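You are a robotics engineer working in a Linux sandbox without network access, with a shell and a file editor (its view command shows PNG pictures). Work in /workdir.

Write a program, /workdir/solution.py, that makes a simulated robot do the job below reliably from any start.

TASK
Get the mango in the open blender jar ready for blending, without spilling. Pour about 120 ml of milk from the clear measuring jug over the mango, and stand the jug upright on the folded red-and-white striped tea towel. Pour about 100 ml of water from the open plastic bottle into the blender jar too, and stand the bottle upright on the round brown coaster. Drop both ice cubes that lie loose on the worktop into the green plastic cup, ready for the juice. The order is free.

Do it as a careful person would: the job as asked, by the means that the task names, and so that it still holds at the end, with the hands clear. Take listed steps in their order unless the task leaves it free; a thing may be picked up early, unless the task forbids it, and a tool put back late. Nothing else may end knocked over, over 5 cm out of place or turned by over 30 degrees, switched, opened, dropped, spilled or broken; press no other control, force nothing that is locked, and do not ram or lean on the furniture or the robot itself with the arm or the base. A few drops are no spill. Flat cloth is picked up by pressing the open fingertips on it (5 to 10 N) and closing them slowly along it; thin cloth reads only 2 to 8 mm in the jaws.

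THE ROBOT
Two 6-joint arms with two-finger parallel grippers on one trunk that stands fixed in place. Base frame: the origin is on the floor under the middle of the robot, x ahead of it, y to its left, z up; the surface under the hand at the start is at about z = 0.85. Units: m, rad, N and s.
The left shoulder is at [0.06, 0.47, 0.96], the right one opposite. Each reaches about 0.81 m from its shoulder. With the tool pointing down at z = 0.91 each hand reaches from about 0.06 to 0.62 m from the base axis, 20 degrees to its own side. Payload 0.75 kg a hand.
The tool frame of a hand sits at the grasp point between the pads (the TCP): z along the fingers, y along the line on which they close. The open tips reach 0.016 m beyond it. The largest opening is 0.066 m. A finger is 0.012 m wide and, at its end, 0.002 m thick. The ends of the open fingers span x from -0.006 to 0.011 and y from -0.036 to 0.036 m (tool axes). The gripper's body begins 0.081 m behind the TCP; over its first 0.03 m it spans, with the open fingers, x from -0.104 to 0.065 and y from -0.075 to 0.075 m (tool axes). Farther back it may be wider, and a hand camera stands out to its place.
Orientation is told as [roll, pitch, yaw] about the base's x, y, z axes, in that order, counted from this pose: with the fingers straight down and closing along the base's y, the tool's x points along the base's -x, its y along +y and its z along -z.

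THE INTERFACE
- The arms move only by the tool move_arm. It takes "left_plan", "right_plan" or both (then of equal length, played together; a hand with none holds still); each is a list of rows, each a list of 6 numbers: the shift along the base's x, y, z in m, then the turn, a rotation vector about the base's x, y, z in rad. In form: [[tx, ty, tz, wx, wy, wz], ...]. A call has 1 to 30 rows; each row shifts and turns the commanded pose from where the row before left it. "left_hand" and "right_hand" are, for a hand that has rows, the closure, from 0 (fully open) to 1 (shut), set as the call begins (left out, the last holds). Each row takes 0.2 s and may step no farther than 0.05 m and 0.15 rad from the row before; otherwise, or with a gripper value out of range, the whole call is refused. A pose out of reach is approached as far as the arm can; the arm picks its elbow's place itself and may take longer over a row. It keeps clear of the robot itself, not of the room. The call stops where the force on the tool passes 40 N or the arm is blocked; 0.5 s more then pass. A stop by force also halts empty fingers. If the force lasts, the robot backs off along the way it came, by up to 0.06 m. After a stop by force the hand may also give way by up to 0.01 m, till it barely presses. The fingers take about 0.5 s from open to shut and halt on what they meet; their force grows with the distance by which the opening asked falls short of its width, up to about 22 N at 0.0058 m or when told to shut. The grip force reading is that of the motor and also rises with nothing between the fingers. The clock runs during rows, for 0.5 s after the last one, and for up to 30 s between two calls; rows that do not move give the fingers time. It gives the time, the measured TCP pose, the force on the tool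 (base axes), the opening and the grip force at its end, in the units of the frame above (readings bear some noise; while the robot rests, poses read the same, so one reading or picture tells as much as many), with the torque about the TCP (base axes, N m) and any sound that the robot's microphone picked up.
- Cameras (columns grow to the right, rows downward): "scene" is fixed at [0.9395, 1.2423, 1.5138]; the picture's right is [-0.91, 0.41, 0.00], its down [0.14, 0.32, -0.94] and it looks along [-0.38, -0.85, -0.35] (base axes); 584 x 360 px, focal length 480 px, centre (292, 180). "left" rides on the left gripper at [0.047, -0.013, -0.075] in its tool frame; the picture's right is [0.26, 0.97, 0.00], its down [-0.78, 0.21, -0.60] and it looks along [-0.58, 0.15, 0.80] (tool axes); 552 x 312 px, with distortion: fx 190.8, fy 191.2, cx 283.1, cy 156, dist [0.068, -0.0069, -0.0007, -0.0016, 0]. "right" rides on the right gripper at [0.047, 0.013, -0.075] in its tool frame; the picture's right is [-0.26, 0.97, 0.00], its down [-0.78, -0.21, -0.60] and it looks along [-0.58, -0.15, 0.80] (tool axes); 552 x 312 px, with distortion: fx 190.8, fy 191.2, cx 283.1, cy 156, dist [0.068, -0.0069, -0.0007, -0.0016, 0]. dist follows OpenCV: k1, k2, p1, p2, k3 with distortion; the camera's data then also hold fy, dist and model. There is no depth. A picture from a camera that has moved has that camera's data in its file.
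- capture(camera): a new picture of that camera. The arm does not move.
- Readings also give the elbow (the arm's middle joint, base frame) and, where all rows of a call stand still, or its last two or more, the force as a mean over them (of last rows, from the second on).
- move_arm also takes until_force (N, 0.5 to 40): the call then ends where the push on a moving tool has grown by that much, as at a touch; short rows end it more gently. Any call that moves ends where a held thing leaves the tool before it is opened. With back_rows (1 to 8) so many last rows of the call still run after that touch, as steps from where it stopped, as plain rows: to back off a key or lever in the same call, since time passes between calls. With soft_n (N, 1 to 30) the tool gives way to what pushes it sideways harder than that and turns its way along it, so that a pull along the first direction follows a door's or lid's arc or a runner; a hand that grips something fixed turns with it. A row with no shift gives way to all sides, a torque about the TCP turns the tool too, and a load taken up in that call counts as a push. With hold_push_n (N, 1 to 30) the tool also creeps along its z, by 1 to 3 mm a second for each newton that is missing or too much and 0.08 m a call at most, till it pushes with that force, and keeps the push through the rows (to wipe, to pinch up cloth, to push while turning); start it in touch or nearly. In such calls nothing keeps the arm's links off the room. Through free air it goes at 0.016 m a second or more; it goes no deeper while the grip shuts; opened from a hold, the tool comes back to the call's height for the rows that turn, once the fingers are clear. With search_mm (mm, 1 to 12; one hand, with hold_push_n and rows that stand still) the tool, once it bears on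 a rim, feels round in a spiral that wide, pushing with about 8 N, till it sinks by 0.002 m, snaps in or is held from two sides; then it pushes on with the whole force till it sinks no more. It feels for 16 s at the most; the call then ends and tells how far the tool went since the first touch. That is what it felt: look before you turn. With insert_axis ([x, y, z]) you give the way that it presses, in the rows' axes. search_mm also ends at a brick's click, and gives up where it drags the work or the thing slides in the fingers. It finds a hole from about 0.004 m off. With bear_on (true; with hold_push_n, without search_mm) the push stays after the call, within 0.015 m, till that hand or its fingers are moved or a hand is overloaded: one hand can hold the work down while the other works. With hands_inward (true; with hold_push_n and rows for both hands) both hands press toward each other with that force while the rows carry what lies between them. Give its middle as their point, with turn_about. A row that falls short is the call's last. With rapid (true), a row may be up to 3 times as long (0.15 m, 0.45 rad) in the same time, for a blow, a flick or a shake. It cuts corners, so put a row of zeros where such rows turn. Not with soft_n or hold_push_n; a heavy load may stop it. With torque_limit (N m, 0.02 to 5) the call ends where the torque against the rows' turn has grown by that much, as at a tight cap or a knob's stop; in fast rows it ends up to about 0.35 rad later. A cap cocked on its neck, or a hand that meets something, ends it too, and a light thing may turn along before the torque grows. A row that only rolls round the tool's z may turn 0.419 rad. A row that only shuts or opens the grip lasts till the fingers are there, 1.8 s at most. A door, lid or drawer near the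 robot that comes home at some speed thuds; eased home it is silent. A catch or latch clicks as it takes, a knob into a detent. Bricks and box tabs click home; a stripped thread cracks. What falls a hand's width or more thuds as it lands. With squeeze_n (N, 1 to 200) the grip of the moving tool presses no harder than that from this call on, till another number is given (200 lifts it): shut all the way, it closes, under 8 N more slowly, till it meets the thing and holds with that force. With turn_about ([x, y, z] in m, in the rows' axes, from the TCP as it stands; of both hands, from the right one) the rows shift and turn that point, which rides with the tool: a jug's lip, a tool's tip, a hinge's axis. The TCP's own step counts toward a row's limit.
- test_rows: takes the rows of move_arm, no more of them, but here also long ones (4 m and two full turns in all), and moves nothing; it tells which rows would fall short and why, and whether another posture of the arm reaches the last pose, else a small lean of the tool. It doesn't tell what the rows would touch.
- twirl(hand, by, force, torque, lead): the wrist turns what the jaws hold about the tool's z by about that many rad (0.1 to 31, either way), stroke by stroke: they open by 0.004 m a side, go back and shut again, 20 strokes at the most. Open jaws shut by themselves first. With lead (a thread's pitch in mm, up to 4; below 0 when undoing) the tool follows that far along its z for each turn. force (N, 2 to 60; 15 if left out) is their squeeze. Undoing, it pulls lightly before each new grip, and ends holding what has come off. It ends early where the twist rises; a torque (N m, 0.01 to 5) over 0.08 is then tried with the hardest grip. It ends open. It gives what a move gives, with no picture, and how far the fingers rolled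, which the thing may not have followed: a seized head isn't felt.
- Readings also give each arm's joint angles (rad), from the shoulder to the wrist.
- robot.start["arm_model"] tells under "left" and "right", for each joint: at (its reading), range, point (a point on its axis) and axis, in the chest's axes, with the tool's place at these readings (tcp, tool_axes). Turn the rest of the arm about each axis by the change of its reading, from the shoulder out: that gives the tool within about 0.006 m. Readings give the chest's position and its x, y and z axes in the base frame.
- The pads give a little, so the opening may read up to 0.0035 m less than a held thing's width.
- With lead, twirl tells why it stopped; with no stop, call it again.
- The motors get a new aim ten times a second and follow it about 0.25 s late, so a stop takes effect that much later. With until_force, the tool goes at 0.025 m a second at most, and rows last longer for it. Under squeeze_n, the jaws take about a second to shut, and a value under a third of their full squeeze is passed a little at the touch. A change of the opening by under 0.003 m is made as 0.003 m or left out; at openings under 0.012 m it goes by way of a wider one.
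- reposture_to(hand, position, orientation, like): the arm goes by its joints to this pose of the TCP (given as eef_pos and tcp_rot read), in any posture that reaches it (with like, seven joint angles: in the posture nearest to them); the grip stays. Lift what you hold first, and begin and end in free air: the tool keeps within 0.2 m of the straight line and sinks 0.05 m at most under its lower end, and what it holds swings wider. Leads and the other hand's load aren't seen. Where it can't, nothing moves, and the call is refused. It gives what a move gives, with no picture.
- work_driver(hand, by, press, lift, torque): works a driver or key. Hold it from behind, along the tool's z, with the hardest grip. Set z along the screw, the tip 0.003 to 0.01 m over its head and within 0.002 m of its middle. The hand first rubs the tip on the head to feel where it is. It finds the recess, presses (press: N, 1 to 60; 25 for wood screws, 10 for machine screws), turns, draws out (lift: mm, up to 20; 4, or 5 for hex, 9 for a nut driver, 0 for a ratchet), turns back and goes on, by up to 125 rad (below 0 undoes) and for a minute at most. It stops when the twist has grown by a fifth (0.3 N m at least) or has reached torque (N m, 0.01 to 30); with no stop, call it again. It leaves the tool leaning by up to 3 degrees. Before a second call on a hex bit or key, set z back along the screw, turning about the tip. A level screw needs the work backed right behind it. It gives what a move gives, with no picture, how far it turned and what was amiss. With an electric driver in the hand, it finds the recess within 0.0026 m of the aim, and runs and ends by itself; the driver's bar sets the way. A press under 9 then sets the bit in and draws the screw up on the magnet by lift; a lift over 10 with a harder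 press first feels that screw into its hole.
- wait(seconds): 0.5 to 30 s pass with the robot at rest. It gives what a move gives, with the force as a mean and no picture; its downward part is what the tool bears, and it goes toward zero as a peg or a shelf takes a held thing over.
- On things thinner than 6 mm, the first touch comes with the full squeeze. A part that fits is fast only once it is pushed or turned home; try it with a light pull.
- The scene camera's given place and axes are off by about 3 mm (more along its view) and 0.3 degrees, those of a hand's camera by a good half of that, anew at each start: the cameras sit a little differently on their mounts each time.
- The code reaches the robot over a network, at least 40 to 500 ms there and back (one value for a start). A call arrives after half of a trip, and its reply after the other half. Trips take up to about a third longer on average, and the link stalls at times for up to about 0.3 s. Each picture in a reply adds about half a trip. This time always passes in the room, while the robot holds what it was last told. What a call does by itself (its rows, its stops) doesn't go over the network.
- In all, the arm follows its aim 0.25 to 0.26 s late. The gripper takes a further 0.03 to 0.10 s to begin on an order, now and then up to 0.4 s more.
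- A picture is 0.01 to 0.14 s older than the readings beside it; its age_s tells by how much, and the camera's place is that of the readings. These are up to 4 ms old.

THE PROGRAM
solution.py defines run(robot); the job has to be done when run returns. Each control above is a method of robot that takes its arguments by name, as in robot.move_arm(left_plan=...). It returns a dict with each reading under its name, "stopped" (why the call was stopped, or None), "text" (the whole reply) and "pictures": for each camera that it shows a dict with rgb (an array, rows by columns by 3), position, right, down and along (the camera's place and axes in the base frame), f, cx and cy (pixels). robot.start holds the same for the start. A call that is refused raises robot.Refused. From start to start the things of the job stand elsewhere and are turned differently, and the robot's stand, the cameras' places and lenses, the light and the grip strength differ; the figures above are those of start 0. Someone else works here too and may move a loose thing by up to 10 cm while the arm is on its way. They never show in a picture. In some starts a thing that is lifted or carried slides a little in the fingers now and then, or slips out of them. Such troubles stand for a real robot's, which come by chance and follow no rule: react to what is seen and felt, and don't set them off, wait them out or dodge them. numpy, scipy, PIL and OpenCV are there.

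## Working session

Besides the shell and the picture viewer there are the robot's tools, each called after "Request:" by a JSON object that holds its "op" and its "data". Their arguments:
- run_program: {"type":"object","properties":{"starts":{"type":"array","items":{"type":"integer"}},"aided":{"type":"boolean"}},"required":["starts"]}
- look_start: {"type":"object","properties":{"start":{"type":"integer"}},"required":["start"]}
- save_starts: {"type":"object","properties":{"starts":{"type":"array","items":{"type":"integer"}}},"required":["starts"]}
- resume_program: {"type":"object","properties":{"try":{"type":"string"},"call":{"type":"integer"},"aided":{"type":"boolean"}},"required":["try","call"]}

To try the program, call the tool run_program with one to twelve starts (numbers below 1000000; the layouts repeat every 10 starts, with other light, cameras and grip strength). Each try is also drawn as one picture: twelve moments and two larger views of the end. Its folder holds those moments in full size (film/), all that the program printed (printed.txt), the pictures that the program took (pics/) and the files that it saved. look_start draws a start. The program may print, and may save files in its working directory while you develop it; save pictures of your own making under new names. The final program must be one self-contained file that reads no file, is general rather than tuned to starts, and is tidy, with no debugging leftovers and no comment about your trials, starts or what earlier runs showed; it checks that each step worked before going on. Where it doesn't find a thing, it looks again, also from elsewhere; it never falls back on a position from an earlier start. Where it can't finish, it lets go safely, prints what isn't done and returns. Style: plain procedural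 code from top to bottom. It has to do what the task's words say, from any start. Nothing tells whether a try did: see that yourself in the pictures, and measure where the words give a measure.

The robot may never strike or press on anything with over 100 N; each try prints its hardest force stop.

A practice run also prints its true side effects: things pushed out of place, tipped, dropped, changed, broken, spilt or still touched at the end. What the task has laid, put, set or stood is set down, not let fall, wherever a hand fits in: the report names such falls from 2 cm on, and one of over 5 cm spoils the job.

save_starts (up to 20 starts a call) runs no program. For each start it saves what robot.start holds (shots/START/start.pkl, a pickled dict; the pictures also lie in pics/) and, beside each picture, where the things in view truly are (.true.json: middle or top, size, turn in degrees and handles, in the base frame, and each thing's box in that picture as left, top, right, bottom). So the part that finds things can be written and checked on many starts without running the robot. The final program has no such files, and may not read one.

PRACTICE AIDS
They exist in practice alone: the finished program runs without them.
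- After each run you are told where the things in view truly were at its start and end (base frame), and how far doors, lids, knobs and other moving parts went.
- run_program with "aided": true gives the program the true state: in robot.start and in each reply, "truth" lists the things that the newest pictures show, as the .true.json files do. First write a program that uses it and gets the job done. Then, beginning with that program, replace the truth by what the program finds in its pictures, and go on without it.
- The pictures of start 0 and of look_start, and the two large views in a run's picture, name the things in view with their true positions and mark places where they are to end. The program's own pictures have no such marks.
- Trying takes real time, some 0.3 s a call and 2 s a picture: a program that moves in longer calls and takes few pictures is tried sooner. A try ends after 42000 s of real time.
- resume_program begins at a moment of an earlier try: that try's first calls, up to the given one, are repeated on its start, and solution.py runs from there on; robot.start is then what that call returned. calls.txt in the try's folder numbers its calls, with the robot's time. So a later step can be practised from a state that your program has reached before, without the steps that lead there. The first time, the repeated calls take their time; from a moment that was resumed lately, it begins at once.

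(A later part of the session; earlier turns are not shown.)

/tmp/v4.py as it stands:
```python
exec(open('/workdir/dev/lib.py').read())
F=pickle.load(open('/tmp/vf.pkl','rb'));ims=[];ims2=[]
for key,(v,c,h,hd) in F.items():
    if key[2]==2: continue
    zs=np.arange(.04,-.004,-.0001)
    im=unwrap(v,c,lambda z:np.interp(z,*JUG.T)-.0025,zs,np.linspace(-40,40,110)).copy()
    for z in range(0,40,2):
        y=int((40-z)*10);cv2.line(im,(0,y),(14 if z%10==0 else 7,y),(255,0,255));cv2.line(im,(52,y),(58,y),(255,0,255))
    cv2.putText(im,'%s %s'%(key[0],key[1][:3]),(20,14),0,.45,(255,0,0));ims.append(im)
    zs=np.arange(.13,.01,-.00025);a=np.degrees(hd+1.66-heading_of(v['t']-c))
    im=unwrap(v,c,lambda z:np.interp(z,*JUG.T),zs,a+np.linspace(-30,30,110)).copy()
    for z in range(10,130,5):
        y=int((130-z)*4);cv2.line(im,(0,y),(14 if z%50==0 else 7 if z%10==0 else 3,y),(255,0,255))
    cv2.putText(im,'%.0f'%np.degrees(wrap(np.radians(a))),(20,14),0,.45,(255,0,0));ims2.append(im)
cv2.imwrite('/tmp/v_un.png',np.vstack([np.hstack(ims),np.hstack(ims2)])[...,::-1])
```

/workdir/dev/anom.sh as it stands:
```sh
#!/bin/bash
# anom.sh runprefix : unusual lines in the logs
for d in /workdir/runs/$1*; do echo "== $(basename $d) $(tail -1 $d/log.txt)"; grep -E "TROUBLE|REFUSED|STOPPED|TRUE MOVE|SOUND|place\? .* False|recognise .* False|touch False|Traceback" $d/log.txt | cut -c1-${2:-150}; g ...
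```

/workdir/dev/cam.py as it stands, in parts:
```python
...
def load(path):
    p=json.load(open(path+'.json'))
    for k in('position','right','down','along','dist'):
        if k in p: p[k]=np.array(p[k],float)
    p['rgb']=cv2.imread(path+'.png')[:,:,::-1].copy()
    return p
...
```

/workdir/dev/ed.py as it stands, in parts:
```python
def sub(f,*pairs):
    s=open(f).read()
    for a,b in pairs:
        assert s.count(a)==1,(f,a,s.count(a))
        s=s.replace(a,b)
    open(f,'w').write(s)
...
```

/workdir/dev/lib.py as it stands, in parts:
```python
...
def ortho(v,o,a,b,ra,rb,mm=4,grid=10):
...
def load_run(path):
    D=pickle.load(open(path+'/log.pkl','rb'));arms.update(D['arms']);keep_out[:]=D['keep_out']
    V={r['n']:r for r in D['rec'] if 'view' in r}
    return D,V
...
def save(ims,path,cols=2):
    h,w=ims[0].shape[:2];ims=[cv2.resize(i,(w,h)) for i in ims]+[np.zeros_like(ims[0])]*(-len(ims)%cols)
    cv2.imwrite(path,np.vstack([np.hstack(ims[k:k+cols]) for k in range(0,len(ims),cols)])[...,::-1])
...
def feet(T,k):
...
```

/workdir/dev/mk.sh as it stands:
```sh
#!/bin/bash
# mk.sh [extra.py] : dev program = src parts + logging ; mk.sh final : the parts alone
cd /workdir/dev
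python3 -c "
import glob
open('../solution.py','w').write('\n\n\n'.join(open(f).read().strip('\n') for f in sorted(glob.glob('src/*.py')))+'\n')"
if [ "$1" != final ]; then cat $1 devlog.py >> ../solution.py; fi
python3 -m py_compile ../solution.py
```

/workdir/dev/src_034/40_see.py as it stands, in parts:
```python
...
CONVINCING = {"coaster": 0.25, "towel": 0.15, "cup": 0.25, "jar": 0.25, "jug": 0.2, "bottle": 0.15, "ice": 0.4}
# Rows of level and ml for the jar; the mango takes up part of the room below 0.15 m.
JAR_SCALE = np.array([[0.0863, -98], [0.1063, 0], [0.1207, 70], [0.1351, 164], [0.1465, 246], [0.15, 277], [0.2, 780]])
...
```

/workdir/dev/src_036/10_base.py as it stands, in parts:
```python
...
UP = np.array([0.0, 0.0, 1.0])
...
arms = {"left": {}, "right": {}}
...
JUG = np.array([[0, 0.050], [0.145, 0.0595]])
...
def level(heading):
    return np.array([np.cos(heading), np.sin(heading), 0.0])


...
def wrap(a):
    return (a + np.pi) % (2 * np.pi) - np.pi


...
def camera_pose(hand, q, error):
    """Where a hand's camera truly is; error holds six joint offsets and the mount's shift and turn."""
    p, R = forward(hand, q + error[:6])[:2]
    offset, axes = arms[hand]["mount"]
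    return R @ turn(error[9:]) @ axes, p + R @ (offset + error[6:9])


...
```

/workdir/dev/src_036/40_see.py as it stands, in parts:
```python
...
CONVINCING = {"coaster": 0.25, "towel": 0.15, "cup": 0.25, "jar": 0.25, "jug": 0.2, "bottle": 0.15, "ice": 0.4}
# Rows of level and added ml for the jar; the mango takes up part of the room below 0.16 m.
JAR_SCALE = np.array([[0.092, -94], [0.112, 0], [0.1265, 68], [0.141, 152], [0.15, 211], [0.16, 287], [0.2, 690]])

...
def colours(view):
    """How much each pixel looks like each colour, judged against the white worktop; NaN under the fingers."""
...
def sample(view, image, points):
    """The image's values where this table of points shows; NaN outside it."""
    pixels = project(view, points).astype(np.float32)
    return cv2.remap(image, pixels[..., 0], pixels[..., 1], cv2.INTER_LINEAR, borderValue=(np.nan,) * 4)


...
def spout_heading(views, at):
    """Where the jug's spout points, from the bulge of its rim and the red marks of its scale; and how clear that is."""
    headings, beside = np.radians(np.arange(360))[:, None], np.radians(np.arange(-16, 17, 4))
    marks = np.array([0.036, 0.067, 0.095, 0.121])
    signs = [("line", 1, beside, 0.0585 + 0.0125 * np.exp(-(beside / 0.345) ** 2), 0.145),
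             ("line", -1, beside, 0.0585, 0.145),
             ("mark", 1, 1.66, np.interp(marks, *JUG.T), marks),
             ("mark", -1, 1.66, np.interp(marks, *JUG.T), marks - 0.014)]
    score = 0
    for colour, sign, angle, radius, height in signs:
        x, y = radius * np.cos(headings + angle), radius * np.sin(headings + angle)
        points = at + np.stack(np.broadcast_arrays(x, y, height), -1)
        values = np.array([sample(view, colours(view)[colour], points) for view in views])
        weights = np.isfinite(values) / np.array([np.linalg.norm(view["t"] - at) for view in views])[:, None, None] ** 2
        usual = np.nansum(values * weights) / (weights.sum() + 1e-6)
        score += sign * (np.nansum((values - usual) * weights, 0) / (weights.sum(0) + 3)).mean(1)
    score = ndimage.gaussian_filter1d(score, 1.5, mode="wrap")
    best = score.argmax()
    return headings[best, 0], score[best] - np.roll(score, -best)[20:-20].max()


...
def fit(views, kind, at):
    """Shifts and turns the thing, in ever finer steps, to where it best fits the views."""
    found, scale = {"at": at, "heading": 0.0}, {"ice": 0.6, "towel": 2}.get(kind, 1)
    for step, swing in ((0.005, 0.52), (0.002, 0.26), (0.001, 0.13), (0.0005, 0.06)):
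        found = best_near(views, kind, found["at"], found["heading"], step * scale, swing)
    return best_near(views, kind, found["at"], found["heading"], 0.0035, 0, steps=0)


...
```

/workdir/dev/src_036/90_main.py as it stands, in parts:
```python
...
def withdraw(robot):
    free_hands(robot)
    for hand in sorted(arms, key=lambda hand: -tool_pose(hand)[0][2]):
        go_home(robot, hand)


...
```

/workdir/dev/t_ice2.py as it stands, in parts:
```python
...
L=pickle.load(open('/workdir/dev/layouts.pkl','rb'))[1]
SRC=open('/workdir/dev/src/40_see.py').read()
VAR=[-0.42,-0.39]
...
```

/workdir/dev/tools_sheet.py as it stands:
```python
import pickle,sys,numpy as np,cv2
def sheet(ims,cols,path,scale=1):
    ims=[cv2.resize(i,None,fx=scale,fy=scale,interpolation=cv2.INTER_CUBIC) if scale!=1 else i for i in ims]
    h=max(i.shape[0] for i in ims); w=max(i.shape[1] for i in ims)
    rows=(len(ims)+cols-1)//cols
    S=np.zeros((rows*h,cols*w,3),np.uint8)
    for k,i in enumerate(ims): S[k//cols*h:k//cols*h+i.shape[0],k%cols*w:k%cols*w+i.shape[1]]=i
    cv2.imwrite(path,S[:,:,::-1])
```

Request:
{"op": "run_program", "data": {"starts": [35,36,38,49], "aided": true}}

```text
start 35: the program ran to its end; ended at 558 s after 342 calls; force stops 0; side effects: none; picture: runs/037_start35/film.png
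truly, at the start (base frame, m): measuring jug middle [0.349, -0.271, 0.922], turned -40.0 degrees; blender jar middle [0.48, -0.024, 0.966], turned -90.0 degrees; folded tea towel middle [0.637, -0.223, 0.858], turned 90.0 degrees; water bottle middle [0.395, 0.132, 0.956], turned 179.0 degrees; coaster middle [0.383, 0.294, 0.853], turned 97.0 degrees; plastic cup middle [0.268, -0.092, 0.9], turned 55.0 degrees; ice cube middle [0.382, -0.035, 0.861], turned 164.0 degrees; tea strainer middle [0.35, -0.5, 0.874], turned -90.0 degrees; drinking glass middle [0.54, -0.47, 0.912], turned -50.0 degrees; spoon middle [0.29, 0.7, 0.859], turned -90.0 degrees; drinking glass middle [0.55, -0.6, 0.912], turned -30.0 degrees; mango middle [0.618, 0.348, 0.883], turned -28.0 degrees; mango middle [0.65, 0.427, 0.884], turned -20.0 degrees
truly, at the end (base frame, m): measuring jug middle [0.636, -0.246, 0.939], turned -113.0 degrees; blender jar middle [0.48, -0.024, 0.966], turned -90.0 degrees; folded tea towel middle [0.639, -0.215, 0.858], turned 90.0 degrees; water bottle middle [0.383, 0.295, 0.962], turned -92.0 degrees; coaster middle [0.383, 0.294, 0.853], turned 97.0 degrees; plastic cup middle [0.268, -0.093, 0.9], turned 55.0 degrees; tea strainer middle [0.35, -0.5, 0.874], turned -90.0 degrees; drinking glass middle [0.54, -0.47, 0.912], turned -50.0 degrees; drinking glass middle [0.55, -0.6, 0.912], turned -30.0 degrees; mango middle [0.618, 0.348, 0.883], turned -28.0 degrees
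truly, parts that move: blender speed dial turns from 0 (shut) to 120 (open) degrees: 0 at the start, 0 to 0 on the way, 0 at the end; drive coupling turns from 0 (shut) to 360 (open) degrees: -0 at the start, -0 to -0 on the way, -0 at the end; pulse button slides from 0 (shut) to 3 (open) mm: -0 at the start, -0 to -0 on the way, -0 at the end; safety pin slides from 0 (shut) to 5 (open) mm: -0 at the start, -0 to -0 on the way, -0 at the end; top counter drawer slides from 0 (shut) to 475 (open) mm: 0 at the start, 0 to 0 on the way, 0 at the end; left counter cupboard door turns from 0 (shut) to 108 (open) degrees: 0 at the start, 0 to 0 on the way, 0 at the end
Poured 105 ml of water.
Poured 120 ml of milk.
Done.

start 36: the program ran to its end; ended at 445 s after 343 calls; force stops 0; side effects: none; picture: runs/037_start36/film.png
truly, at the start (base frame, m): measuring jug middle [0.367, -0.157, 0.922], turned 173.0 degrees; blender jar middle [0.53, 0.026, 0.966], turned -90.0 degrees; folded tea towel middle [0.689, -0.245, 0.858], turned 175.0 degrees; water bottle middle [0.359, 0.315, 0.956], turned 171.0 degrees; coaster middle [0.47, 0.32, 0.853], turned -90.0 degrees; ice cube middle [0.32, 0.214, 0.861], turned -107.0 degrees; plastic cup middle [0.341, 0.027, 0.9], turned -77.0 degrees; ice cube middle [0.405, 0.213, 0.861], turned 173.0 degrees; tea strainer middle [0.4, -0.45, 0.874], turned -90.0 degrees; drinking glass middle [0.59, -0.42, 0.912], turned -50.0 degrees; spoon middle [0.34, 0.75, 0.859], turned -90.0 degrees; drinking glass middle [0.6, -0.55, 0.912], turned -30.0 degrees
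truly, at the end (base frame, m): measuring jug middle [0.683, -0.229, 0.939], turned 101.0 degrees; blender jar middle [0.53, 0.026, 0.966], turned -90.0 degrees; folded tea towel middle [0.688, -0.251, 0.858], turned 177.0 degrees; water bottle middle [0.469, 0.324, 0.962], turned 161.0 degrees; coaster middle [0.47, 0.32, 0.853], turned -90.0 degrees; plastic cup middle [0.341, 0.026, 0.9], turned -77.0 degrees; ice cube middle [0.346, 0.02, 0.888], turned 91.0 degrees; tea strainer middle [0.4, -0.45, 0.874], turned -90.0 degrees; drinking glass middle [0.59, -0.42, 0.912], turned -50.0 degrees; drinking glass middle [0.6, -0.55, 0.912], turned -30.0 degrees
truly, parts that move: blender speed dial turns from 0 (shut) to 120 (open) degrees: 0 at the start, 0 to 0 on the way, 0 at the end; drive coupling turns from 0 (shut) to 360 (open) degrees: -0 at the start, -0 to -0 on the way, -0 at the end; pulse button slides from 0 (shut) to 3 (open) mm: -0 at the start, -0 to -0 on the way, -0 at the end; top counter drawer slides from 0 (shut) to 475 (open) mm: 0 at the start, 0 to 0 on the way, 0 at the end; safety pin slides from 0 (shut) to 5 (open) mm: -0 at the start, -0 to -0 on the way, -0 at the end
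Poured 100 ml of water.
Poured 118 ml of milk.
Done.

start 38: the program ran to its end; ended at 494 s after 332 calls; force stops 0; side effects: none; picture: runs/037_start38/film.png
truly, at the start (base frame, m): measuring jug middle [0.313, -0.346, 0.922], turned -9.0 degrees; blender jar middle [0.48, -0.074, 0.966], turned -90.0 degrees; folded tea towel middle [0.613, -0.318, 0.858], turned -159.0 degrees; water bottle middle [0.391, 0.158, 0.956], turned 136.0 degrees; coaster middle [0.408, 0.344, 0.853], turned -21.0 degrees; plastic cup middle [0.319, -0.079, 0.9], turned -109.0 degrees; tea strainer middle [0.35, -0.55, 0.874], turned -90.0 degrees; spoon middle [0.29, 0.65, 0.859], turned -90.0 degrees; drinking glass middle [0.54, -0.52, 0.912], turned -50.0 degrees; drinking glass middle [0.55, -0.65, 0.912], turned -30.0 degrees; mango piece middle [0.586, 0.649, 0.867], turned -60.0 degrees
truly, at the end (base frame, m): measuring jug middle [0.603, -0.334, 0.939], turned -124.0 degrees; blender jar middle [0.48, -0.074, 0.966], turned -90.0 degrees; folded tea towel middle [0.614, -0.31, 0.858], turned -160.0 degrees; water bottle middle [0.407, 0.344, 0.962], turned 107.0 degrees; coaster middle [0.408, 0.344, 0.853], turned -21.0 degrees; plastic cup middle [0.319, -0.08, 0.9], turned -109.0 degrees; tea strainer middle [0.35, -0.55, 0.874], turned -90.0 degrees; drinking glass middle [0.54, -0.52, 0.912], turned -50.0 degrees; drinking glass middle [0.55, -0.65, 0.912], turned -30.0 degrees
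truly, parts that move: blender speed dial turns from 0 (shut) to 120 (open) degrees: 0 at the start, 0 to 0 on the way, 0 at the end; pulse button slides from 0 (shut) to 3 (open) mm: -0 at the start, -0 to -0 on the way, -0 at the end; drive coupling turns from 0 (shut) to 360 (open) degrees: -0 at the start, -0 to -0 on the way, -0 at the end; top counter drawer slides from 0 (shut) to 475 (open) mm: 0 at the start, 0 to 0 on the way, 0 at the end; left counter cupboard door turns from 0 (shut) to 108 (open) degrees: 0 at the start, 0 to 0 on the way, 0 at the end
Poured 106 ml of water.
Poured 121 ml of milk.
Done.

start 49: the program ran to its end; ended at 576 s after 343 calls; force stops 0; side effects: none; picture: runs/037_start49/film.png
truly, at the start (base frame, m): measuring jug middle [0.328, -0.222, 0.922], turned 124.0 degrees; blender jar middle [0.48, 0.026, 0.966], turned -90.0 degrees; folded tea towel middle [0.567, -0.239, 0.858], turned -94.0 degrees; water bottle middle [0.283, 0.34, 0.956], turned -97.0 degrees; coaster middle [0.417, 0.383, 0.853], turned 173.0 degrees; ice cube middle [0.348, 0.246, 0.861], turned 176.0 degrees; plastic cup middle [0.287, 0.022, 0.9], turned 137.0 degrees; ice cube middle [0.379, 0.197, 0.861], turned 45.0 degrees; tea strainer middle [0.35, -0.45, 0.874], turned -90.0 degrees; drinking glass middle [0.54, -0.42, 0.912], turned -50.0 degrees; drinking glass middle [0.55, -0.55, 0.912], turned -30.0 degrees; spoon middle [0.29, 0.75, 0.859], turned -90.0 degrees; mango middle [0.618, 0.398, 0.883], turned -28.0 degrees; mango middle [0.65, 0.477, 0.884], turned -20.0 degrees
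truly, at the end (base frame, m): measuring jug middle [0.551, -0.233, 0.939], turned 142.0 degrees; blender jar middle [0.48, 0.026, 0.966], turned -90.0 degrees; folded tea towel middle [0.578, -0.233, 0.858], turned -95.0 degrees; water bottle middle [0.419, 0.384, 0.962], turned -78.0 degrees; coaster middle [0.417, 0.383, 0.853], turned 173.0 degrees; plastic cup middle [0.287, 0.022, 0.9], turned 137.0 degrees; ice cube middle [0.293, 0.012, 0.888], turned -101.0 degrees; tea strainer middle [0.35, -0.45, 0.874], turned -90.0 degrees; drinking glass middle [0.54, -0.42, 0.912], turned -50.0 degrees; drinking glass middle [0.55, -0.55, 0.912], turned -30.0 degrees; mango middle [0.618, 0.398, 0.883], turned -28.0 degrees
truly, parts that move: blender speed dial turns from 0 (shut) to 120 (open) degrees: 0 at the start, 0 to 0 on the way, 0 at the end; drive coupling turns from 0 (shut) to 360 (open) degrees: -0 at the start, -0 to -0 on the way, -0 at the end; pulse button slides from 0 (shut) to 3 (open) mm: -0 at the start, -0 to -0 on the way, -0 at the end; top counter drawer slides from 0 (shut) to 475 (open) mm: 0 at the start, 0 to 0 on the way, 0 at the end; right counter cupboard door turns from 0 (shut) to 108 (open) degrees: 0 at the start, 0 to 0 on the way, 0 at the end; safety pin slides from 0 (shut) to 5 (open) mm: -0 at the start, -0 to -0 on the way, -0 at the end; left counter cupboard door turns from 0 (shut) to 108 (open) degrees: 0 at the start, 0 to 0 on the way, 0 at the end
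Poured 104 ml of water.
Poured 123 ml of milk.
Done.
```

```bash
cd /workdir; export OMP_NUM_THREADS=1 OPENBLAS_NUM_THREADS=1; dev/anom.sh 037; grep -h -E "touch|recognise jug" runs/037*/log.txt | cut -c1-130; python3 /tmp/v3.py 037; python3 /tmp/v4.py; python3 -c "
import cv2;i=cv2.imread('/tmp/v_un.png');cv2.imwrite('/tmp/v_un.png',i[:440])"
```

```text
== 037_start35 342  558.1 end cpu 65
 62  110.7 REFUSED reposture_to it found no way there; nothing moved
169  278.9 recognise jug 1 False [err -1 2 0deg] of 0.48[err -1 2] 0.48[err -1 2] 0.16[err 182 127] 0.11[err 134 21]
56:0.0547 180:0.0096 287:0.0223 320:0.0223 
1:[0.382,-0.035,0.861] 12:[0.249,0.07,0.861] 298:[0.275,-0.097,0.865] 320:[0.38,-0.032,0.861] 331:[0.264,-0.082,0.865] 
== 037_start36 343  444.9 end cpu 59
180  235.9 REFUSED reposture_to it found no way there; nothing moved
182  238.3 REFUSED reposture_to it found no way there; nothing moved
55:0.0538 176:0.0097 291:0.0224 322:0.0224 
1:[0.32,0.214,0.861] 1:[0.405,0.213,0.861] 302:[0.347,0.026,0.865] 322:[0.402,0.213,0.861] 333:[0.347,0.034,0.865] 333:[0.346,0.02,0.888] 
== 037_start38 332  494.3 end cpu 63
161  244.7 recognise jug 1 False [err -7 3 28deg] of 0.82[err -7 3] 0.82[err -7 3] 0.30[err 0 -3] 0.06[err -79 -110]
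163  248.0 recognise jug 2 False [err -6 3 0deg] of 0.74[err -6 3] 0.74[err -6 3] 0.07[err 167 6] 0.14[err 68 198]
165  250.8 recognise jug 3 False [err -6 3 0deg] of 0.65[err -6 3] 0.65[err -6 3] 0.05[err 11 157] 0.09[err 68 198]
292  436.0 SOUND thud
52:0.055 176:0.0096 283:0.0222 311:0.0222 
12:[0.285,0.077,0.861] 14:[0.268,0.129,0.861] 283:[0.265,0.129,0.861] 292:[0.328,-0.075,0.865] 321:[0.311,-0.088,0.865] 
== 037_start49 343  576.2 end cpu 60
233  393.2 REFUSED reposture_to it found no way there; nothing moved
299  503.5 SOUND thud
52:0.0538 179:0.009 290:0.0224 320:0.0224 
1:[0.348,0.246,0.861] 1:[0.379,0.197,0.861] 299:[0.284,0.019,0.865] 333:[0.285,0.025,0.865] 333:[0.293,0.012,0.888] 
131  213.0 touch True 1.3 mm above plan [('1.8', [1])] [-1. -3.  0.]
169  278.9 recognise jug 1 False [err -1 2 0deg] of 0.48[err -1 2] 0.48[err -1 2] 0.16[err 182 127] 0.11[err 134 21]
171  281.9 recognise jug 2 True [err -1 2 1deg] of 0.64[err -1 2] 0.64[err -1 2] 0.15[err 182 127] 0.07[err 157 -107]
253  410.2 touch True 1.7 mm above plan [('2.7', [0])] [-19.  -7. -37.]
262  426.1 recognise jug 1 True [err -2 3 3deg] of 0.45[err -2 3] 0.45[err -2 3] 0.18[err 77 25] 0.10[err 74 115]
132  170.4 touch True -0.1 mm above plan [('1.3', [1])] [-7.  5.  1.]
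168  218.4 recognise jug 1 True [err 12 -4 2deg] of 0.39[err 12 -4] 0.39[err 12 -4] 0.12[err 202 63] 0.39[err 12 -4]
261  331.7 touch True 0.1 mm above plan [('3.4', [0])] [-22.   4. -33.]
270  345.2 recognise jug 1 True [err -1 -6 -0deg] of 0.73[err -1 -6] 0.73[err -1 -6] 0.10[err 93 -105] 0.19[err -24 114]
125  188.9 touch True 1.0 mm above plan [('1.7', [2])] [ 6.  4. -0.]
161  244.7 recognise jug 1 False [err -7 3 28deg] of 0.82[err -7 3] 0.82[err -7 3] 0.30[err 0 -3] 0.06[err -79 -110]
163  248.0 recognise jug 2 False [err -6 3 0deg] of 0.74[err -6 3] 0.74[err -6 3] 0.07[err 167 6] 0.14[err 68 198]
165  250.8 recognise jug 3 False [err -6 3 0deg] of 0.65[err -6 3] 0.65[err -6 3] 0.05[err 11 157] 0.09[err 68 198]
167  252.9 recognise jug 3 True [err -5 2 0deg] of 0.42[err -5 2] 0.42[err -5 2] 0.09[err -93 -116] 0.07[err 162 7]
249  367.4 touch True 0.9 mm above plan [('2.9', [0])] [-17. -11. -37.]
258  382.2 recognise jug 1 True [err -10 5 4deg] of 0.89[err -10 5] 0.89[err -10 5] 0.10[err 32 157] 0.08[err 95 -70]
130  218.3 touch True 0.2 mm above plan [('1.5', [1])] [-7.  8.  1.]
167  283.4 recognise jug 1 True [err -0 -6 -1deg] of 0.71[err -0 -6] 0.71[err -0 -6] 0.09[err -141 -137] 0.08[err -8 48]
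256  425.8 touch True 7.6 mm above plan [('3.0', [3])] [-21.  -8. -40.]
265  442.4 recognise jug 1 True [err -0 -10 -1deg] of 0.57[err -0 -10] 0.57[err -0 -10] 0.18[err 107 113] 0.17[err 133 62]
```

View /tmp/v_un.png

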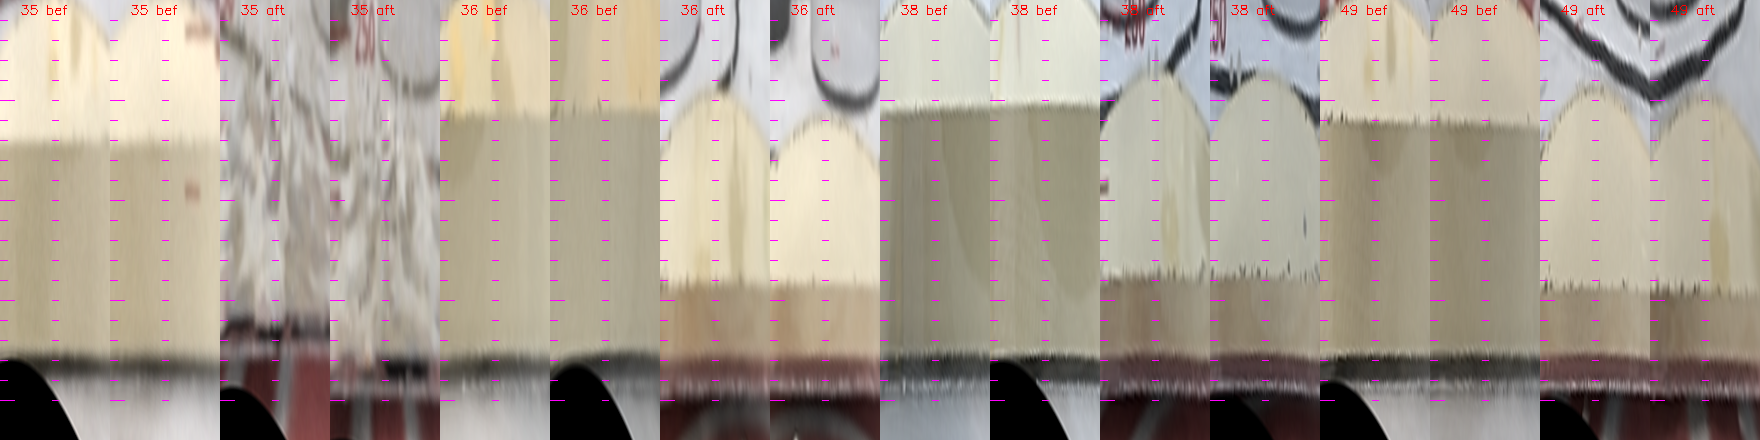

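```bash
cd /workdir; for d in runs/0{20,21,31,32,34,35,37}_*; do echo -n "$(basename $d): "; grep "spout" $d/log.txt | awk '{printf "%s(%s) ", $4,$6}'; echo; done
```

```text
020_start20: 279(0.80) 279(0.84) 
020_start21: 263(0.74) 264(0.95) 
020_start22: 338(0.74) 339(0.73) 
020_start23: 149(0.89) 168(0.05) 147(0.66) 
020_start24: 277(0.73) 277(0.89) 
020_start25: 141(0.94) 141(0.55) 
020_start26: 351(0.64) 354(0.51) 
020_start27: 311(1.02) 311(1.40) 
020_start28: 171(0.63) 171(0.37) 
020_start29: 303(0.83) 303(0.95) 
021_start30: 277(0.87) 279(0.93) 
021_start31: 263(0.89) 263(0.74) 
021_start32: 338(0.85) 339(0.89) 
021_start33: 150(0.76) 164(0.13) 149(0.54) 
021_start34: 278(0.93) 277(0.96) 
021_start35: 141(1.01) 140(0.54) 
021_start36: 352(0.50) 354(0.31) 
021_start37: 311(1.05) 311(1.01) 
021_start38: 171(0.51) 178(0.31) 177(0.27) 172(0.42) 
021_start39: 303(0.93) 303(1.14) 
031_start40: 277(0.89) 
031_start41: 264(0.78) 263(0.95) 
031_start42: 337(0.89) 338(0.76) 
031_start43: 149(0.64) 169(0.09) 148(0.59) 
031_start44: 278(0.83) 277(1.15) 
031_start45: 140(0.98) 140(0.53) 
031_start46: 353(0.62) 354(0.12) 353(0.87) 
031_start47: 311(1.00) 311(1.08) 
031_start48: 168(0.41) 
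031_start49: 303(0.47) 
032_start11: 264(0.71) 265(0.80) 
032_start32: 337(0.89) 340(0.79) 
032_start40: 278(0.79) 280(0.65) 
032_start41: 262(0.84) 263(0.78) 
032_start43: 166(0.10) 164(0.12) 150(0.57) 
032_start48: 170(0.67) 176(0.15) 165(0.18) 174(0.33) 
032_start49: 304(0.99) 303(1.20) 
034_start25: 141(1.07) 139(0.78) 
034_start40: 277(0.67) 278(0.66) 
034_start42: 337(0.84) 336(0.69) 
034_start44: 278(0.90) 278(0.70) 
035_start23: 149(0.60) 155(0.31) 150(0.57) 
035_start25: 141(1.14) 139(0.65) 
035_start27: 311(0.97) 310(0.72) 
037_start35: 141(1.04) 140(0.13) 141(0.67) 
037_start36: 352(0.58) 355(0.75) 
037_start38: 171(0.62) 199(0.16) 171(0.15) 171(0.25) 171(0.31) 
037_start49: 303(0.89) 303(0.73) 
```

```bash
cd /workdir; export OMP_NUM_THREADS=1 OPENBLAS_NUM_THREADS=1; for d in runs/037*; do echo -n "$d "; grep "level " $d/log.txt | grep -E "'(8|9|10|11|12)\.[0-9]'" | awk '{printf "%s ", $4}'; echo; done; grep "level " runs/037_start35/log.txt | tail -16 | awk '{printf "%s%s%s ", $4,$5,$6}' | tr -d "[]',"; cat > dev/spoutdata.py <<'EOF'
exec(open('/workdir/dev/lib.py').read())
import re,copy
L=pickle.load(open('/workdir/dev/layouts.pkl','rb'))[1]
out=[]
for g in ('019','020','021','031','032','034','035','037'):
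  for q in sorted(glob.glob('/workdir/runs/'+g+'*/log.pkl')):
    path=q[:-8];D,V=load_run(path);s=int(path.split('start')[1]);true=feet(L[s%10],'jug')[0][1]
    N=[int(l.split()[0]) for l in open(path+'/log.txt') if ' spout ' in l][1:]
    R=list(V.values());S=[r['view'] for r in R[:16]]
    for v in S: v['R'],v['t']=camera_pose(v['hand'],v['q'],arms[v['hand']]['error'])
    C=[V[n]['view'] for n in N];at=R[16]['things']['jug']['at']
    sets=[('S',S,at)]+[(k+1,C[max(k-2,0):k+1],fit(C[max(k-2,0):k+1],'jug',at)['at']) for k in range(len(C))]
    for v in S+C: v.pop('colours',None)
    out.append(dict(key=path[-11:],s=s,true=true,sets=sets,fingers={h:arms[h]['fingers'] for h in arms}))
pickle.dump(out,open('/tmp/spout.pkl','wb'));print(len(out))
ims=[]
for d in out:
    if d['key'] in ('037_start38','032_start43','037_start35','031_start46'):
        for tag,V,at in d['sets'][1:3]:
            v=V[-1];ims.append(ortho(v,at+.135*UP,level(d['true']),level(d['true']+np.pi/2),(-120,100),(-90,90),2,0))
save(ims,'/tmp/sp.png',4)
EOF
python3 dev/spoutdata.py
```

```text
runs/037_start35 113.0 133.9 134.1 153.1 
runs/037_start36 111.1 131.2 133.0 151.9 
runs/037_start38 112.3 133.4 131.9 150.8 
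runs/037_start49 115.6 136.3 134.4 153.8 
134.1(52.959) 134.0(56.562) 134.0(60.065) 134.3(63.368) 138.4(67.372) 142.9(69.975) 146.1(71.976) 148.1(73.478) 149.2(73.578) 150.5(75.180) 151.7(75.780) 151.9(75.480) 152.4(76.581) 152.8(76.881) 153.0(68.272) 153.1(9.615) 47
```

View /tmp/sp.png

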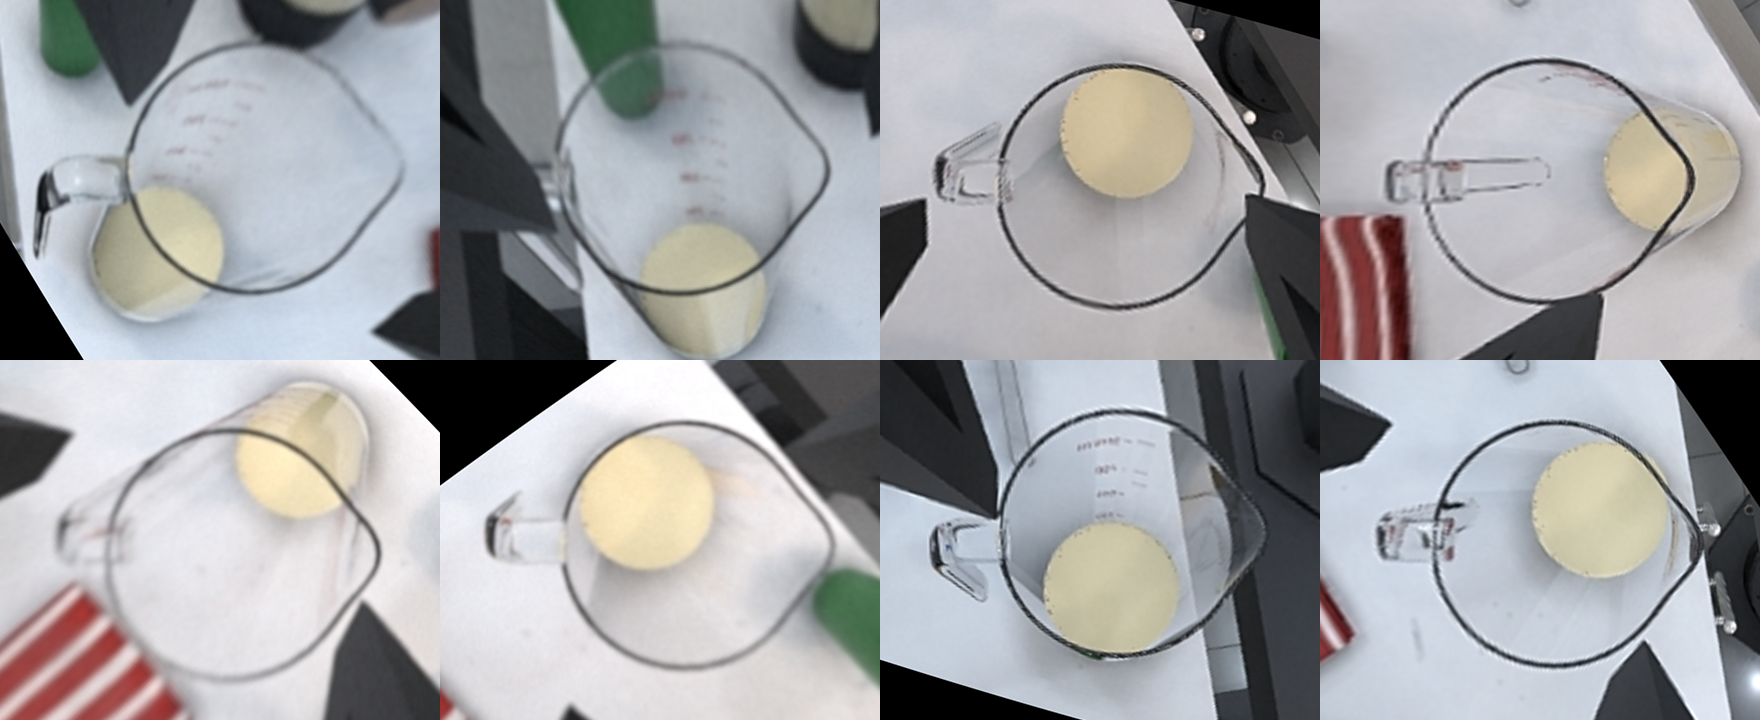

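```bash
cd /workdir; export OMP_NUM_THREADS=1 OPENBLAS_NUM_THREADS=1; cat > dev/t_spout.py <<'EOF'
exec(open('/workdir/dev/lib.py').read())
DD=pickle.load(open('/tmp/spout.pkl','rb'))
headings, beside = np.radians(np.arange(360))[:, None], np.radians(np.arange(-16, 17, 4))
marks = np.array([0.036, 0.067, 0.095, 0.121])
def term(views,at,colour,angle,radius,height):
    x, y = radius * np.cos(headings + angle), radius * np.sin(headings + angle)
    points = at + np.stack(np.broadcast_arrays(x, y, height), -1)
    values = np.array([sample(view, colours(view)[colour], points) for view in views])
    weights = np.isfinite(values) / np.array([np.linalg.norm(view["t"] - at) for view in views])[:, None, None] ** 2
    usual = np.nansum(values * weights) / (weights.sum() + 1e-6)
    return (np.nansum((values - usual) * weights, 0) / (weights.sum(0) + 3)).mean(1)
T={'sp':("line",beside, 0.0585 + 0.0125 * np.exp(-(beside / 0.345) ** 2), 0.145),'sn':("line",beside,.0585,.145),'mp':("mark", 1.66, np.interp(marks, *JUG.T), marks),'mn':("mark", 1.66, np.interp(marks, *JUG.T), marks-.014)}
for r in (.090,.093,.096):
    T['h%.3f'%r]=("line",np.pi+beside/3,r,.135)
A,Rr=np.array(list(product(np.linspace(-.09,.09,5),(.088,.092,.096)))).T
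T['hw']=("line",np.pi+A,Rr,.135)
A,Rr=np.array(list(product((-.28,-.2,.2,.28),(.088,.092,.096)))).T
T['hn']=("line",np.pi+A,Rr,.135)
out=[]
for d in DD:
    for h in arms: arms[h]['fingers']=d['fingers'][h]
    for tag,V,at in d['sets']: out.append((d['key'],tag,d['true'],{k:term(V,at,*t) for k,t in T.items()}))
    for tag,V,at in d['sets']:
        for v in V: v.pop('colours',None)
pickle.dump(out,open('/tmp/spterms.pkl','wb'))
EOF
python3 dev/t_spout.py; cat > /tmp/sp2.py <<'EOF'
exec(open('/workdir/dev/lib.py').read())
O=pickle.load(open('/tmp/spterms.pkl','rb'))
base=dict(sp=1,sn=-1,mp=1,mn=-1)
for extra in ({},{'h0.090':1},{'h0.093':1},{'h0.096':1},{'hw':1},{'hw':1,'hn':-1},{'hw':1,'hn':-.5},{'hw':1.5,'hn':-.5}):
    W={**base,**extra};R=[]
    for key,tag,true,t in O:
        sc=ndimage.gaussian_filter1d(sum(w*t[k] for k,w in W.items()),1.5,mode='wrap');b=sc.argmax()
        R.append((str(tag),abs(np.degrees(wrap(np.radians(b)-true))),sc[b]-np.roll(sc,-b)[20:-20].max(),key))
    print(extra)
    for tags in (['S'],['1'],['2','3','4']):
        X=[r for r in R if r[0] in tags]
        print('  ',tags[0],len(X),'err',*['%.0f(%.2f)'%r[1:3] for r in sorted(X,key=lambda r:-r[1])[:6]],'| clear',*['%.2f(%.0f)'%(r[2],r[1]) for r in sorted(X,key=lambda r:r[2])[:6]],'med %.2f'%np.median([r[2] for r in X]))
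EOF
python3 /tmp/sp2.py
```

```text
{}
   S 47 err 17(0.10) 2(0.64) 2(0.91) 2(0.42) 1(0.85) 1(0.50) | clear 0.10(17) 0.42(2) 0.44(1) 0.50(1) 0.53(0) 0.59(1) med 0.79
   1 44 err 28(0.16) 20(0.09) 19(0.05) 15(0.13) 15(0.12) 7(0.31) | clear 0.05(19) 0.09(20) 0.12(15) 0.12(1) 0.13(15) 0.13(0) med 0.71
   2 14 err 6(0.24) 6(0.18) 3(0.33) 2(0.66) 1(0.51) 1(0.57) | clear 0.15(0) 0.18(6) 0.24(6) 0.25(0) 0.31(0) 0.33(3) med 0.52
{'h0.090': 1}
   S 47 err 3(0.63) 2(0.66) 2(1.04) 2(1.07) 2(0.65) 2(0.96) | clear 0.22(0) 0.47(1) 0.52(1) 0.61(0) 0.63(3) 0.64(0) med 0.96
   1 44 err 4(0.35) 3(1.12) 3(0.57) 3(0.32) 3(0.86) 3(0.44) | clear 0.13(2) 0.27(2) 0.32(3) 0.35(4) 0.36(1) 0.44(3) med 0.87
   2 14 err 5(0.43) 4(0.71) 3(0.58) 2(0.72) 1(0.65) 1(0.56) | clear 0.43(5) 0.44(1) 0.50(0) 0.56(1) 0.58(3) 0.65(1) med 0.69
{'h0.093': 1}
   S 47 err 10(0.22) 3(0.69) 2(0.63) 2(1.07) 2(0.93) 2(0.48) | clear 0.22(10) 0.48(2) 0.51(1) 0.56(1) 0.58(0) 0.60(1) med 0.93
   1 44 err 172(0.07) 171(0.09) 6(0.31) 5(0.09) 3(1.49) 3(0.43) | clear 0.07(172) 0.09(5) 0.09(171) 0.31(3) 0.31(6) 0.38(3) med 0.89
   2 14 err 6(0.19) 3(0.38) 3(0.58) 2(0.57) 2(0.64) 1(0.33) | clear 0.19(6) 0.33(1) 0.38(3) 0.41(0) 0.41(1) 0.41(1) med 0.51
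{'h0.096': 1}
   S 47 err 3(0.63) 3(0.39) 3(0.66) 2(0.46) 2(0.90) 2(0.83) | clear 0.27(2) 0.38(1) 0.39(3) 0.46(2) 0.54(1) 0.59(1) med 0.86
   1 44 err 28(0.15) 20(0.05) 19(0.05) 15(0.15) 15(0.10) 7(0.25) | clear 0.05(19) 0.05(20) 0.05(0) 0.06(5) 0.10(15) 0.13(0) med 0.75
   2 14 err 17(0.11) 15(0.34) 6(0.24) 3(0.54) 2(0.19) 2(0.53) | clear 0.05(0) 0.11(17) 0.14(1) 0.19(2) 0.24(6) 0.34(15) med 0.43
{'hw': 1}
   S 47 err 3(0.51) 2(0.67) 2(0.65) 2(0.79) 2(0.95) 2(0.91) | clear 0.18(0) 0.51(1) 0.51(1) 0.51(3) 0.61(1) 0.64(1) med 0.95
   1 44 err 5(0.47) 4(0.28) 3(0.29) 2(0.77) 2(1.08) 2(0.31) | clear 0.05(2) 0.28(4) 0.28(2) 0.29(3) 0.31(2) 0.33(2) med 0.82
   2 14 err 4(0.48) 3(0.46) 3(0.69) 2(0.53) 1(0.75) 1(0.36) | clear 0.36(1) 0.43(0) 0.44(1) 0.46(3) 0.47(0) 0.48(4) med 0.54
{'hw': 1, 'hn': -1}
   S 47 err 3(0.52) 3(0.68) 2(0.65) 2(1.09) 2(0.91) 2(1.04) | clear 0.13(0) 0.47(1) 0.48(1) 0.52(3) 0.57(1) 0.60(1) med 1.02
   1 44 err 4(0.51) 4(0.36) 4(0.72) 3(0.74) 3(1.23) 3(0.36) | clear 0.04(3) 0.28(1) 0.32(2) 0.35(2) 0.36(3) 0.36(4) med 0.83
   2 14 err 4(0.56) 3(0.33) 3(0.48) 3(0.72) 2(0.56) 2(0.42) | clear 0.33(3) 0.37(1) 0.42(2) 0.48(0) 0.48(3) 0.49(1) med 0.56
{'hw': 1, 'hn': -0.5}
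   S 47 err 3(0.51) 3(0.68) 2(0.66) 2(1.07) 2(0.85) 2(0.99) | clear 0.16(0) 0.49(1) 0.49(1) 0.51(3) 0.60(1) 0.61(1) med 0.99
   1 44 err 4(0.50) 4(0.33) 3(0.78) 3(0.33) 3(0.74) 2(1.15) | clear 0.05(2) 0.30(2) 0.32(0) 0.33(4) 0.33(3) 0.33(2) med 0.83
   2 14 err 4(0.52) 3(0.48) 3(0.72) 2(0.55) 1(0.78) 1(0.37) | clear 0.29(1) 0.37(1) 0.43(1) 0.48(3) 0.49(0) 0.52(4) med 0.53
{'hw': 1.5, 'hn': -0.5}
   S 47 err 3(0.56) 3(0.73) 2(0.68) 2(0.52) 2(1.11) 2(1.15) | clear 0.25(0) 0.52(2) 0.52(1) 0.56(3) 0.61(1) 0.67(1) med 1.05
   1 44 err 4(0.46) 4(0.35) 4(0.83) 3(0.90) 3(1.44) 3(0.51) | clear 0.21(3) 0.35(4) 0.45(1) 0.46(4) 0.48(2) 0.49(2) med 0.92
   2 14 err 4(0.62) 3(0.61) 3(0.87) 2(0.48) 1(0.83) 1(0.32) | clear 0.19(1) 0.32(1) 0.36(1) 0.48(2) 0.61(3) 0.62(4) med 0.63
```

```bash
cd /workdir/dev; cat > /tmp/e4.py <<'EOF'
exec(open('/workdir/dev/ed.py').read())
S='/workdir/dev/src/'
sub(S+'40_see.py',
('''             ("mark", 1, 1.66''','''             ("line", 1, np.pi + beside / 3, 0.09, 0.135),
             ("mark", 1, 1.66'''),
("from the bulge of its rim and the red marks of its scale; and how clear that is.","from its rim's bulge, its handle's bend and its red marks; and how clear that is."),
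("below 0.16 m.","below 0.15 m."),("[0.15, 211], [0.16, 287], [0.2, 690]","[0.148, 197], [0.2, 690]"))
EOF
python3 /tmp/e4.py; ./mk.sh final; awk 'length>120{print FILENAME":"FNR": "length": "$0}' src/*.py; sed -n '/the job$/,$p' ../solution.py; grep -n "#" ../solution.py | grep -v -- "-----" | cut -c1-150; wc ../solution.py
```

```text
src/40_see.py:112: 121:     """Where the jug's spout points, from its rim's bulge, its handle's bend and its red marks; and how clear that is."""
# ---------------------------------------------------------------- the job

def need(*names):
    for name in names:
        if name not in things:
            raise Trouble(f"the {name} isn't found")


def free_hands(robot, but=None):
    """Puts down what the hands still hold, except a thing of this kind, and opens them."""
    for hand, arm in arms.items():
        if arm["load"] and kind_of(arm["load"]["name"]) != but:
            put_back(robot, hand)
        elif not arm["load"] and arm["width"] < OPEN - 0.003:
            grip(robot, hand, OPEN)


def is_poured(job):
    return job["poured"] > job["amount"] - 8


def serve(robot, job, others):
    """Pours from one vessel, stands it on its mat and checks how it stands."""
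    vessel, mat = job["vessel"], job["mat"]
    free_hands(robot, but=vessel)
    need(vessel, mat, "jar")
    hand = job.setdefault("hand", nearer_hand((things[vessel]["at"] + things[mat]["at"]) / 2))
    to_pour = not (is_poured(job) or job["tipped fully"])
    if to_pour and arms[hand]["load"] and arms[hand]["load"]["slid"]:
        put_back(robot, hand)
    if not arms[hand]["load"]:
        pick_up(robot, hand, vessel)
    if to_pour:
        pour(robot, hand, job, others)
    stand_on(robot, hand, mat)
    go_home(robot, OTHER[hand])
    locate(robot, hand, vessel)
    if np.linalg.norm((things[vessel]["at"] - things[mat]["at"])[:2]) > FOOT[mat] - FOOT[vessel]:
        raise Trouble(f"the {vessel} stands off the middle of the {mat}")
    job["stood"] = True


def ice_effort(hand, name):
    """How hard it is for this hand to take a cube and to reach the cup."""
    load = {"foot": np.zeros(3), "axes": np.eye(3)}
    ways = grasps(hand, name), choose(hand, dropping_options(load), surroundings(hand, "cup"), OPEN)
    return sum(options[0]["cost"] if options else 99 for options in ways)


def fetch_ice(robot, loose):
    """Takes one of so many loose cubes to the cup, and checks that it hasn't landed beside it."""
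    free_hands(robot, but="ice")
    need("cup")
    hand = next((hand for hand in arms if arms[hand]["load"]), None)
    if hand is None:
        if not cubes():
            search_for_ice(robot)
        hand, name = min(product(arms, cubes()), key=lambda pair: ice_effort(*pair))
        go_home(robot, OTHER[hand])
        locate(robot, hand, "cup")
        try:
            pick_up(robot, hand, name)
        finally:
            if name not in held():  # A cube that got away is searched for afresh.
                del things[name]
    drop_in_cup(robot, hand)
    with suppress(Trouble):
        finds_new_cube(robot, view_of(robot, hand, "cup"), things["cup"]["at"])
    if len(cubes()) >= loose:
        raise Trouble("the ice cube missed the cup")


def withdraw(robot):
    free_hands(robot)
    for hand in sorted(arms, key=lambda hand: -tool_pose(hand)[0][2]):
        go_home(robot, hand)


def persist(robot, step, *arguments):
    """Tries a step up to six times and tells whether it worked."""
    for _ in range(6):
        try:
            step(robot, *arguments)
            return True
        except (Trouble, robot.Refused) as trouble:
            print(f"Trouble: {trouble}.")
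    return False


def run(robot):
    for hand in arms:
        set_up_arm(robot.start, hand)
    jobs = [{"liquid": "water", "amount": 100, "vessel": "bottle", "mat": "coaster"},
            {"liquid": "milk", "amount": 120, "vessel": "jug", "mat": "towel"}]
    undone, in_jar = [], 0.0
    persist(robot, survey)
    for job in jobs:
        job.update({"poured": 0.0, "tipped fully": False, "stood": False})
        persist(robot, serve, job, in_jar)
        in_jar += job["poured"]
        print(f"Poured {job['poured']:.0f} ml of {job['liquid']}.")
        if not is_poured(job):
            undone.append(f"pouring {job['amount']} ml of {job['liquid']}")
        if not job["stood"]:
            undone.append(f"standing the {job['vessel']} on the {job['mat']}")
    loose = 2
    for _ in range(2):
        loose -= persist(robot, fetch_ice, loose)
    if loose:
        undone.append(f"dropping {loose} of the ice cubes into the cup")
    if not persist(robot, withdraw):
        undone.append("taking the hands clear")
    print("Not done: " + "; ".join(undone) + "." if undone else "Done.")
27:# By how much friction and weight leave each joint short of its aim when it lifts the arm.
30:# What is known of each arm: its commanded pose, its joints, its camera's mount and their errors.
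32:# Where the things of the job stand: the middle of the foot and the heading of each.
34:# Boxes over the parts of the worktop that the job doesn't use, each as its lowest and its highest corner.
37:# Outlines as rows of height and radius.
44:# For what is picked up: the opening on the way in, the squeeze, and the least and greatest width of a good hold.
353:# Balls (x, y, z, radius) in the tool's axes; those of a finger are counted from its pad.
361:# Upright posts that enclose each thing, as rows of distance along its heading, top radius, height and taper.
362:# The cup tips at a touch, so it gets more room.
642:# What each thing looks like: convex parts, each with its colour and the height up to which its outline counts.
654:# Rows of level and added ml for the jar; the mango takes up part of the room below 0.15 m.
681:        maps["milk"] = maps["cream"] - 0.6 * maps["red"]  # A thin layer is nearly white, but it still hides the towel.
709:    # Ice is faint. Unlike a shadow or a stain, it has a sharp edge, and that has to show nearly all round.
896:    if name == "jug":  # It sags in the fingers and may slide down to its handle's hook, so it gets more room below.
923:    if name == "bottle":  # The jaws barely span it, so they slide down over its shoulder.
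928:    elif name == "jug":  # One finger goes inside the handle's hook, so that the jug can't swing.
947:    # The jug's lip hangs low, as the jug sags in the fingers and may slide down till its handle's hook stops it.
1031:# Postures in which either hand's camera shows the worktop from all sides, from well above all that stands on it.
1036:# Corners of boxes, counted from the jar, that are left to the other kitchen things: on the right and at the back.
1265:# For each vessel, in degrees: a tilt at which nothing runs yet, the steepest, the longest step; and the ml per degree.
1399:            if name not in held():  # A cube that got away is searched for afresh.
 1448  8917 69561 ../solution.py
```

```bash
cd /workdir/dev; export OMP_NUM_THREADS=1 OPENBLAS_NUM_THREADS=1; cat > /tmp/e5.py <<'EOF'
exec(open('/workdir/dev/ed.py').read())
S='/workdir/dev/src/'
sub(S+'40_see.py',("Where the jug's spout points, from its rim's bulge,","Where the jug's spout points, by its rim's bulge,"))
sub(S+'10_base.py',("its commanded pose, its joints, its camera's mount and their errors.","its opening, its load, its joints, its camera's mount and their errors."))
sub(S+'90_main.py',('''def withdraw(robot):
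''','''def withdraw(robot):
    """Empties the hands and takes them to their rest, the higher one first."""
'''))
EOF
python3 /tmp/e5.py; ./mk.sh final; awk 'length>120' ../solution.py; python3 fake.py 0 4; cp -r src src_038; md5sum ../solution.py
```

```text
0 jug [-0.17 -0.26] handle 98 hops 58 pics 62 t 11 
1 jug [-0.2  -0.31] handle 84 hops 53 pics 62 t 13 
2 jug [-0.15 -0.25] handle 158 hops 57 pics 62 t 9 
3 jug [-0.17 -0.22] handle -31 hops 56 pics 62 t 11 
0 of 4 had trouble
c03b467ea69e4805ee20e87352a8486c  ../solution.py
```

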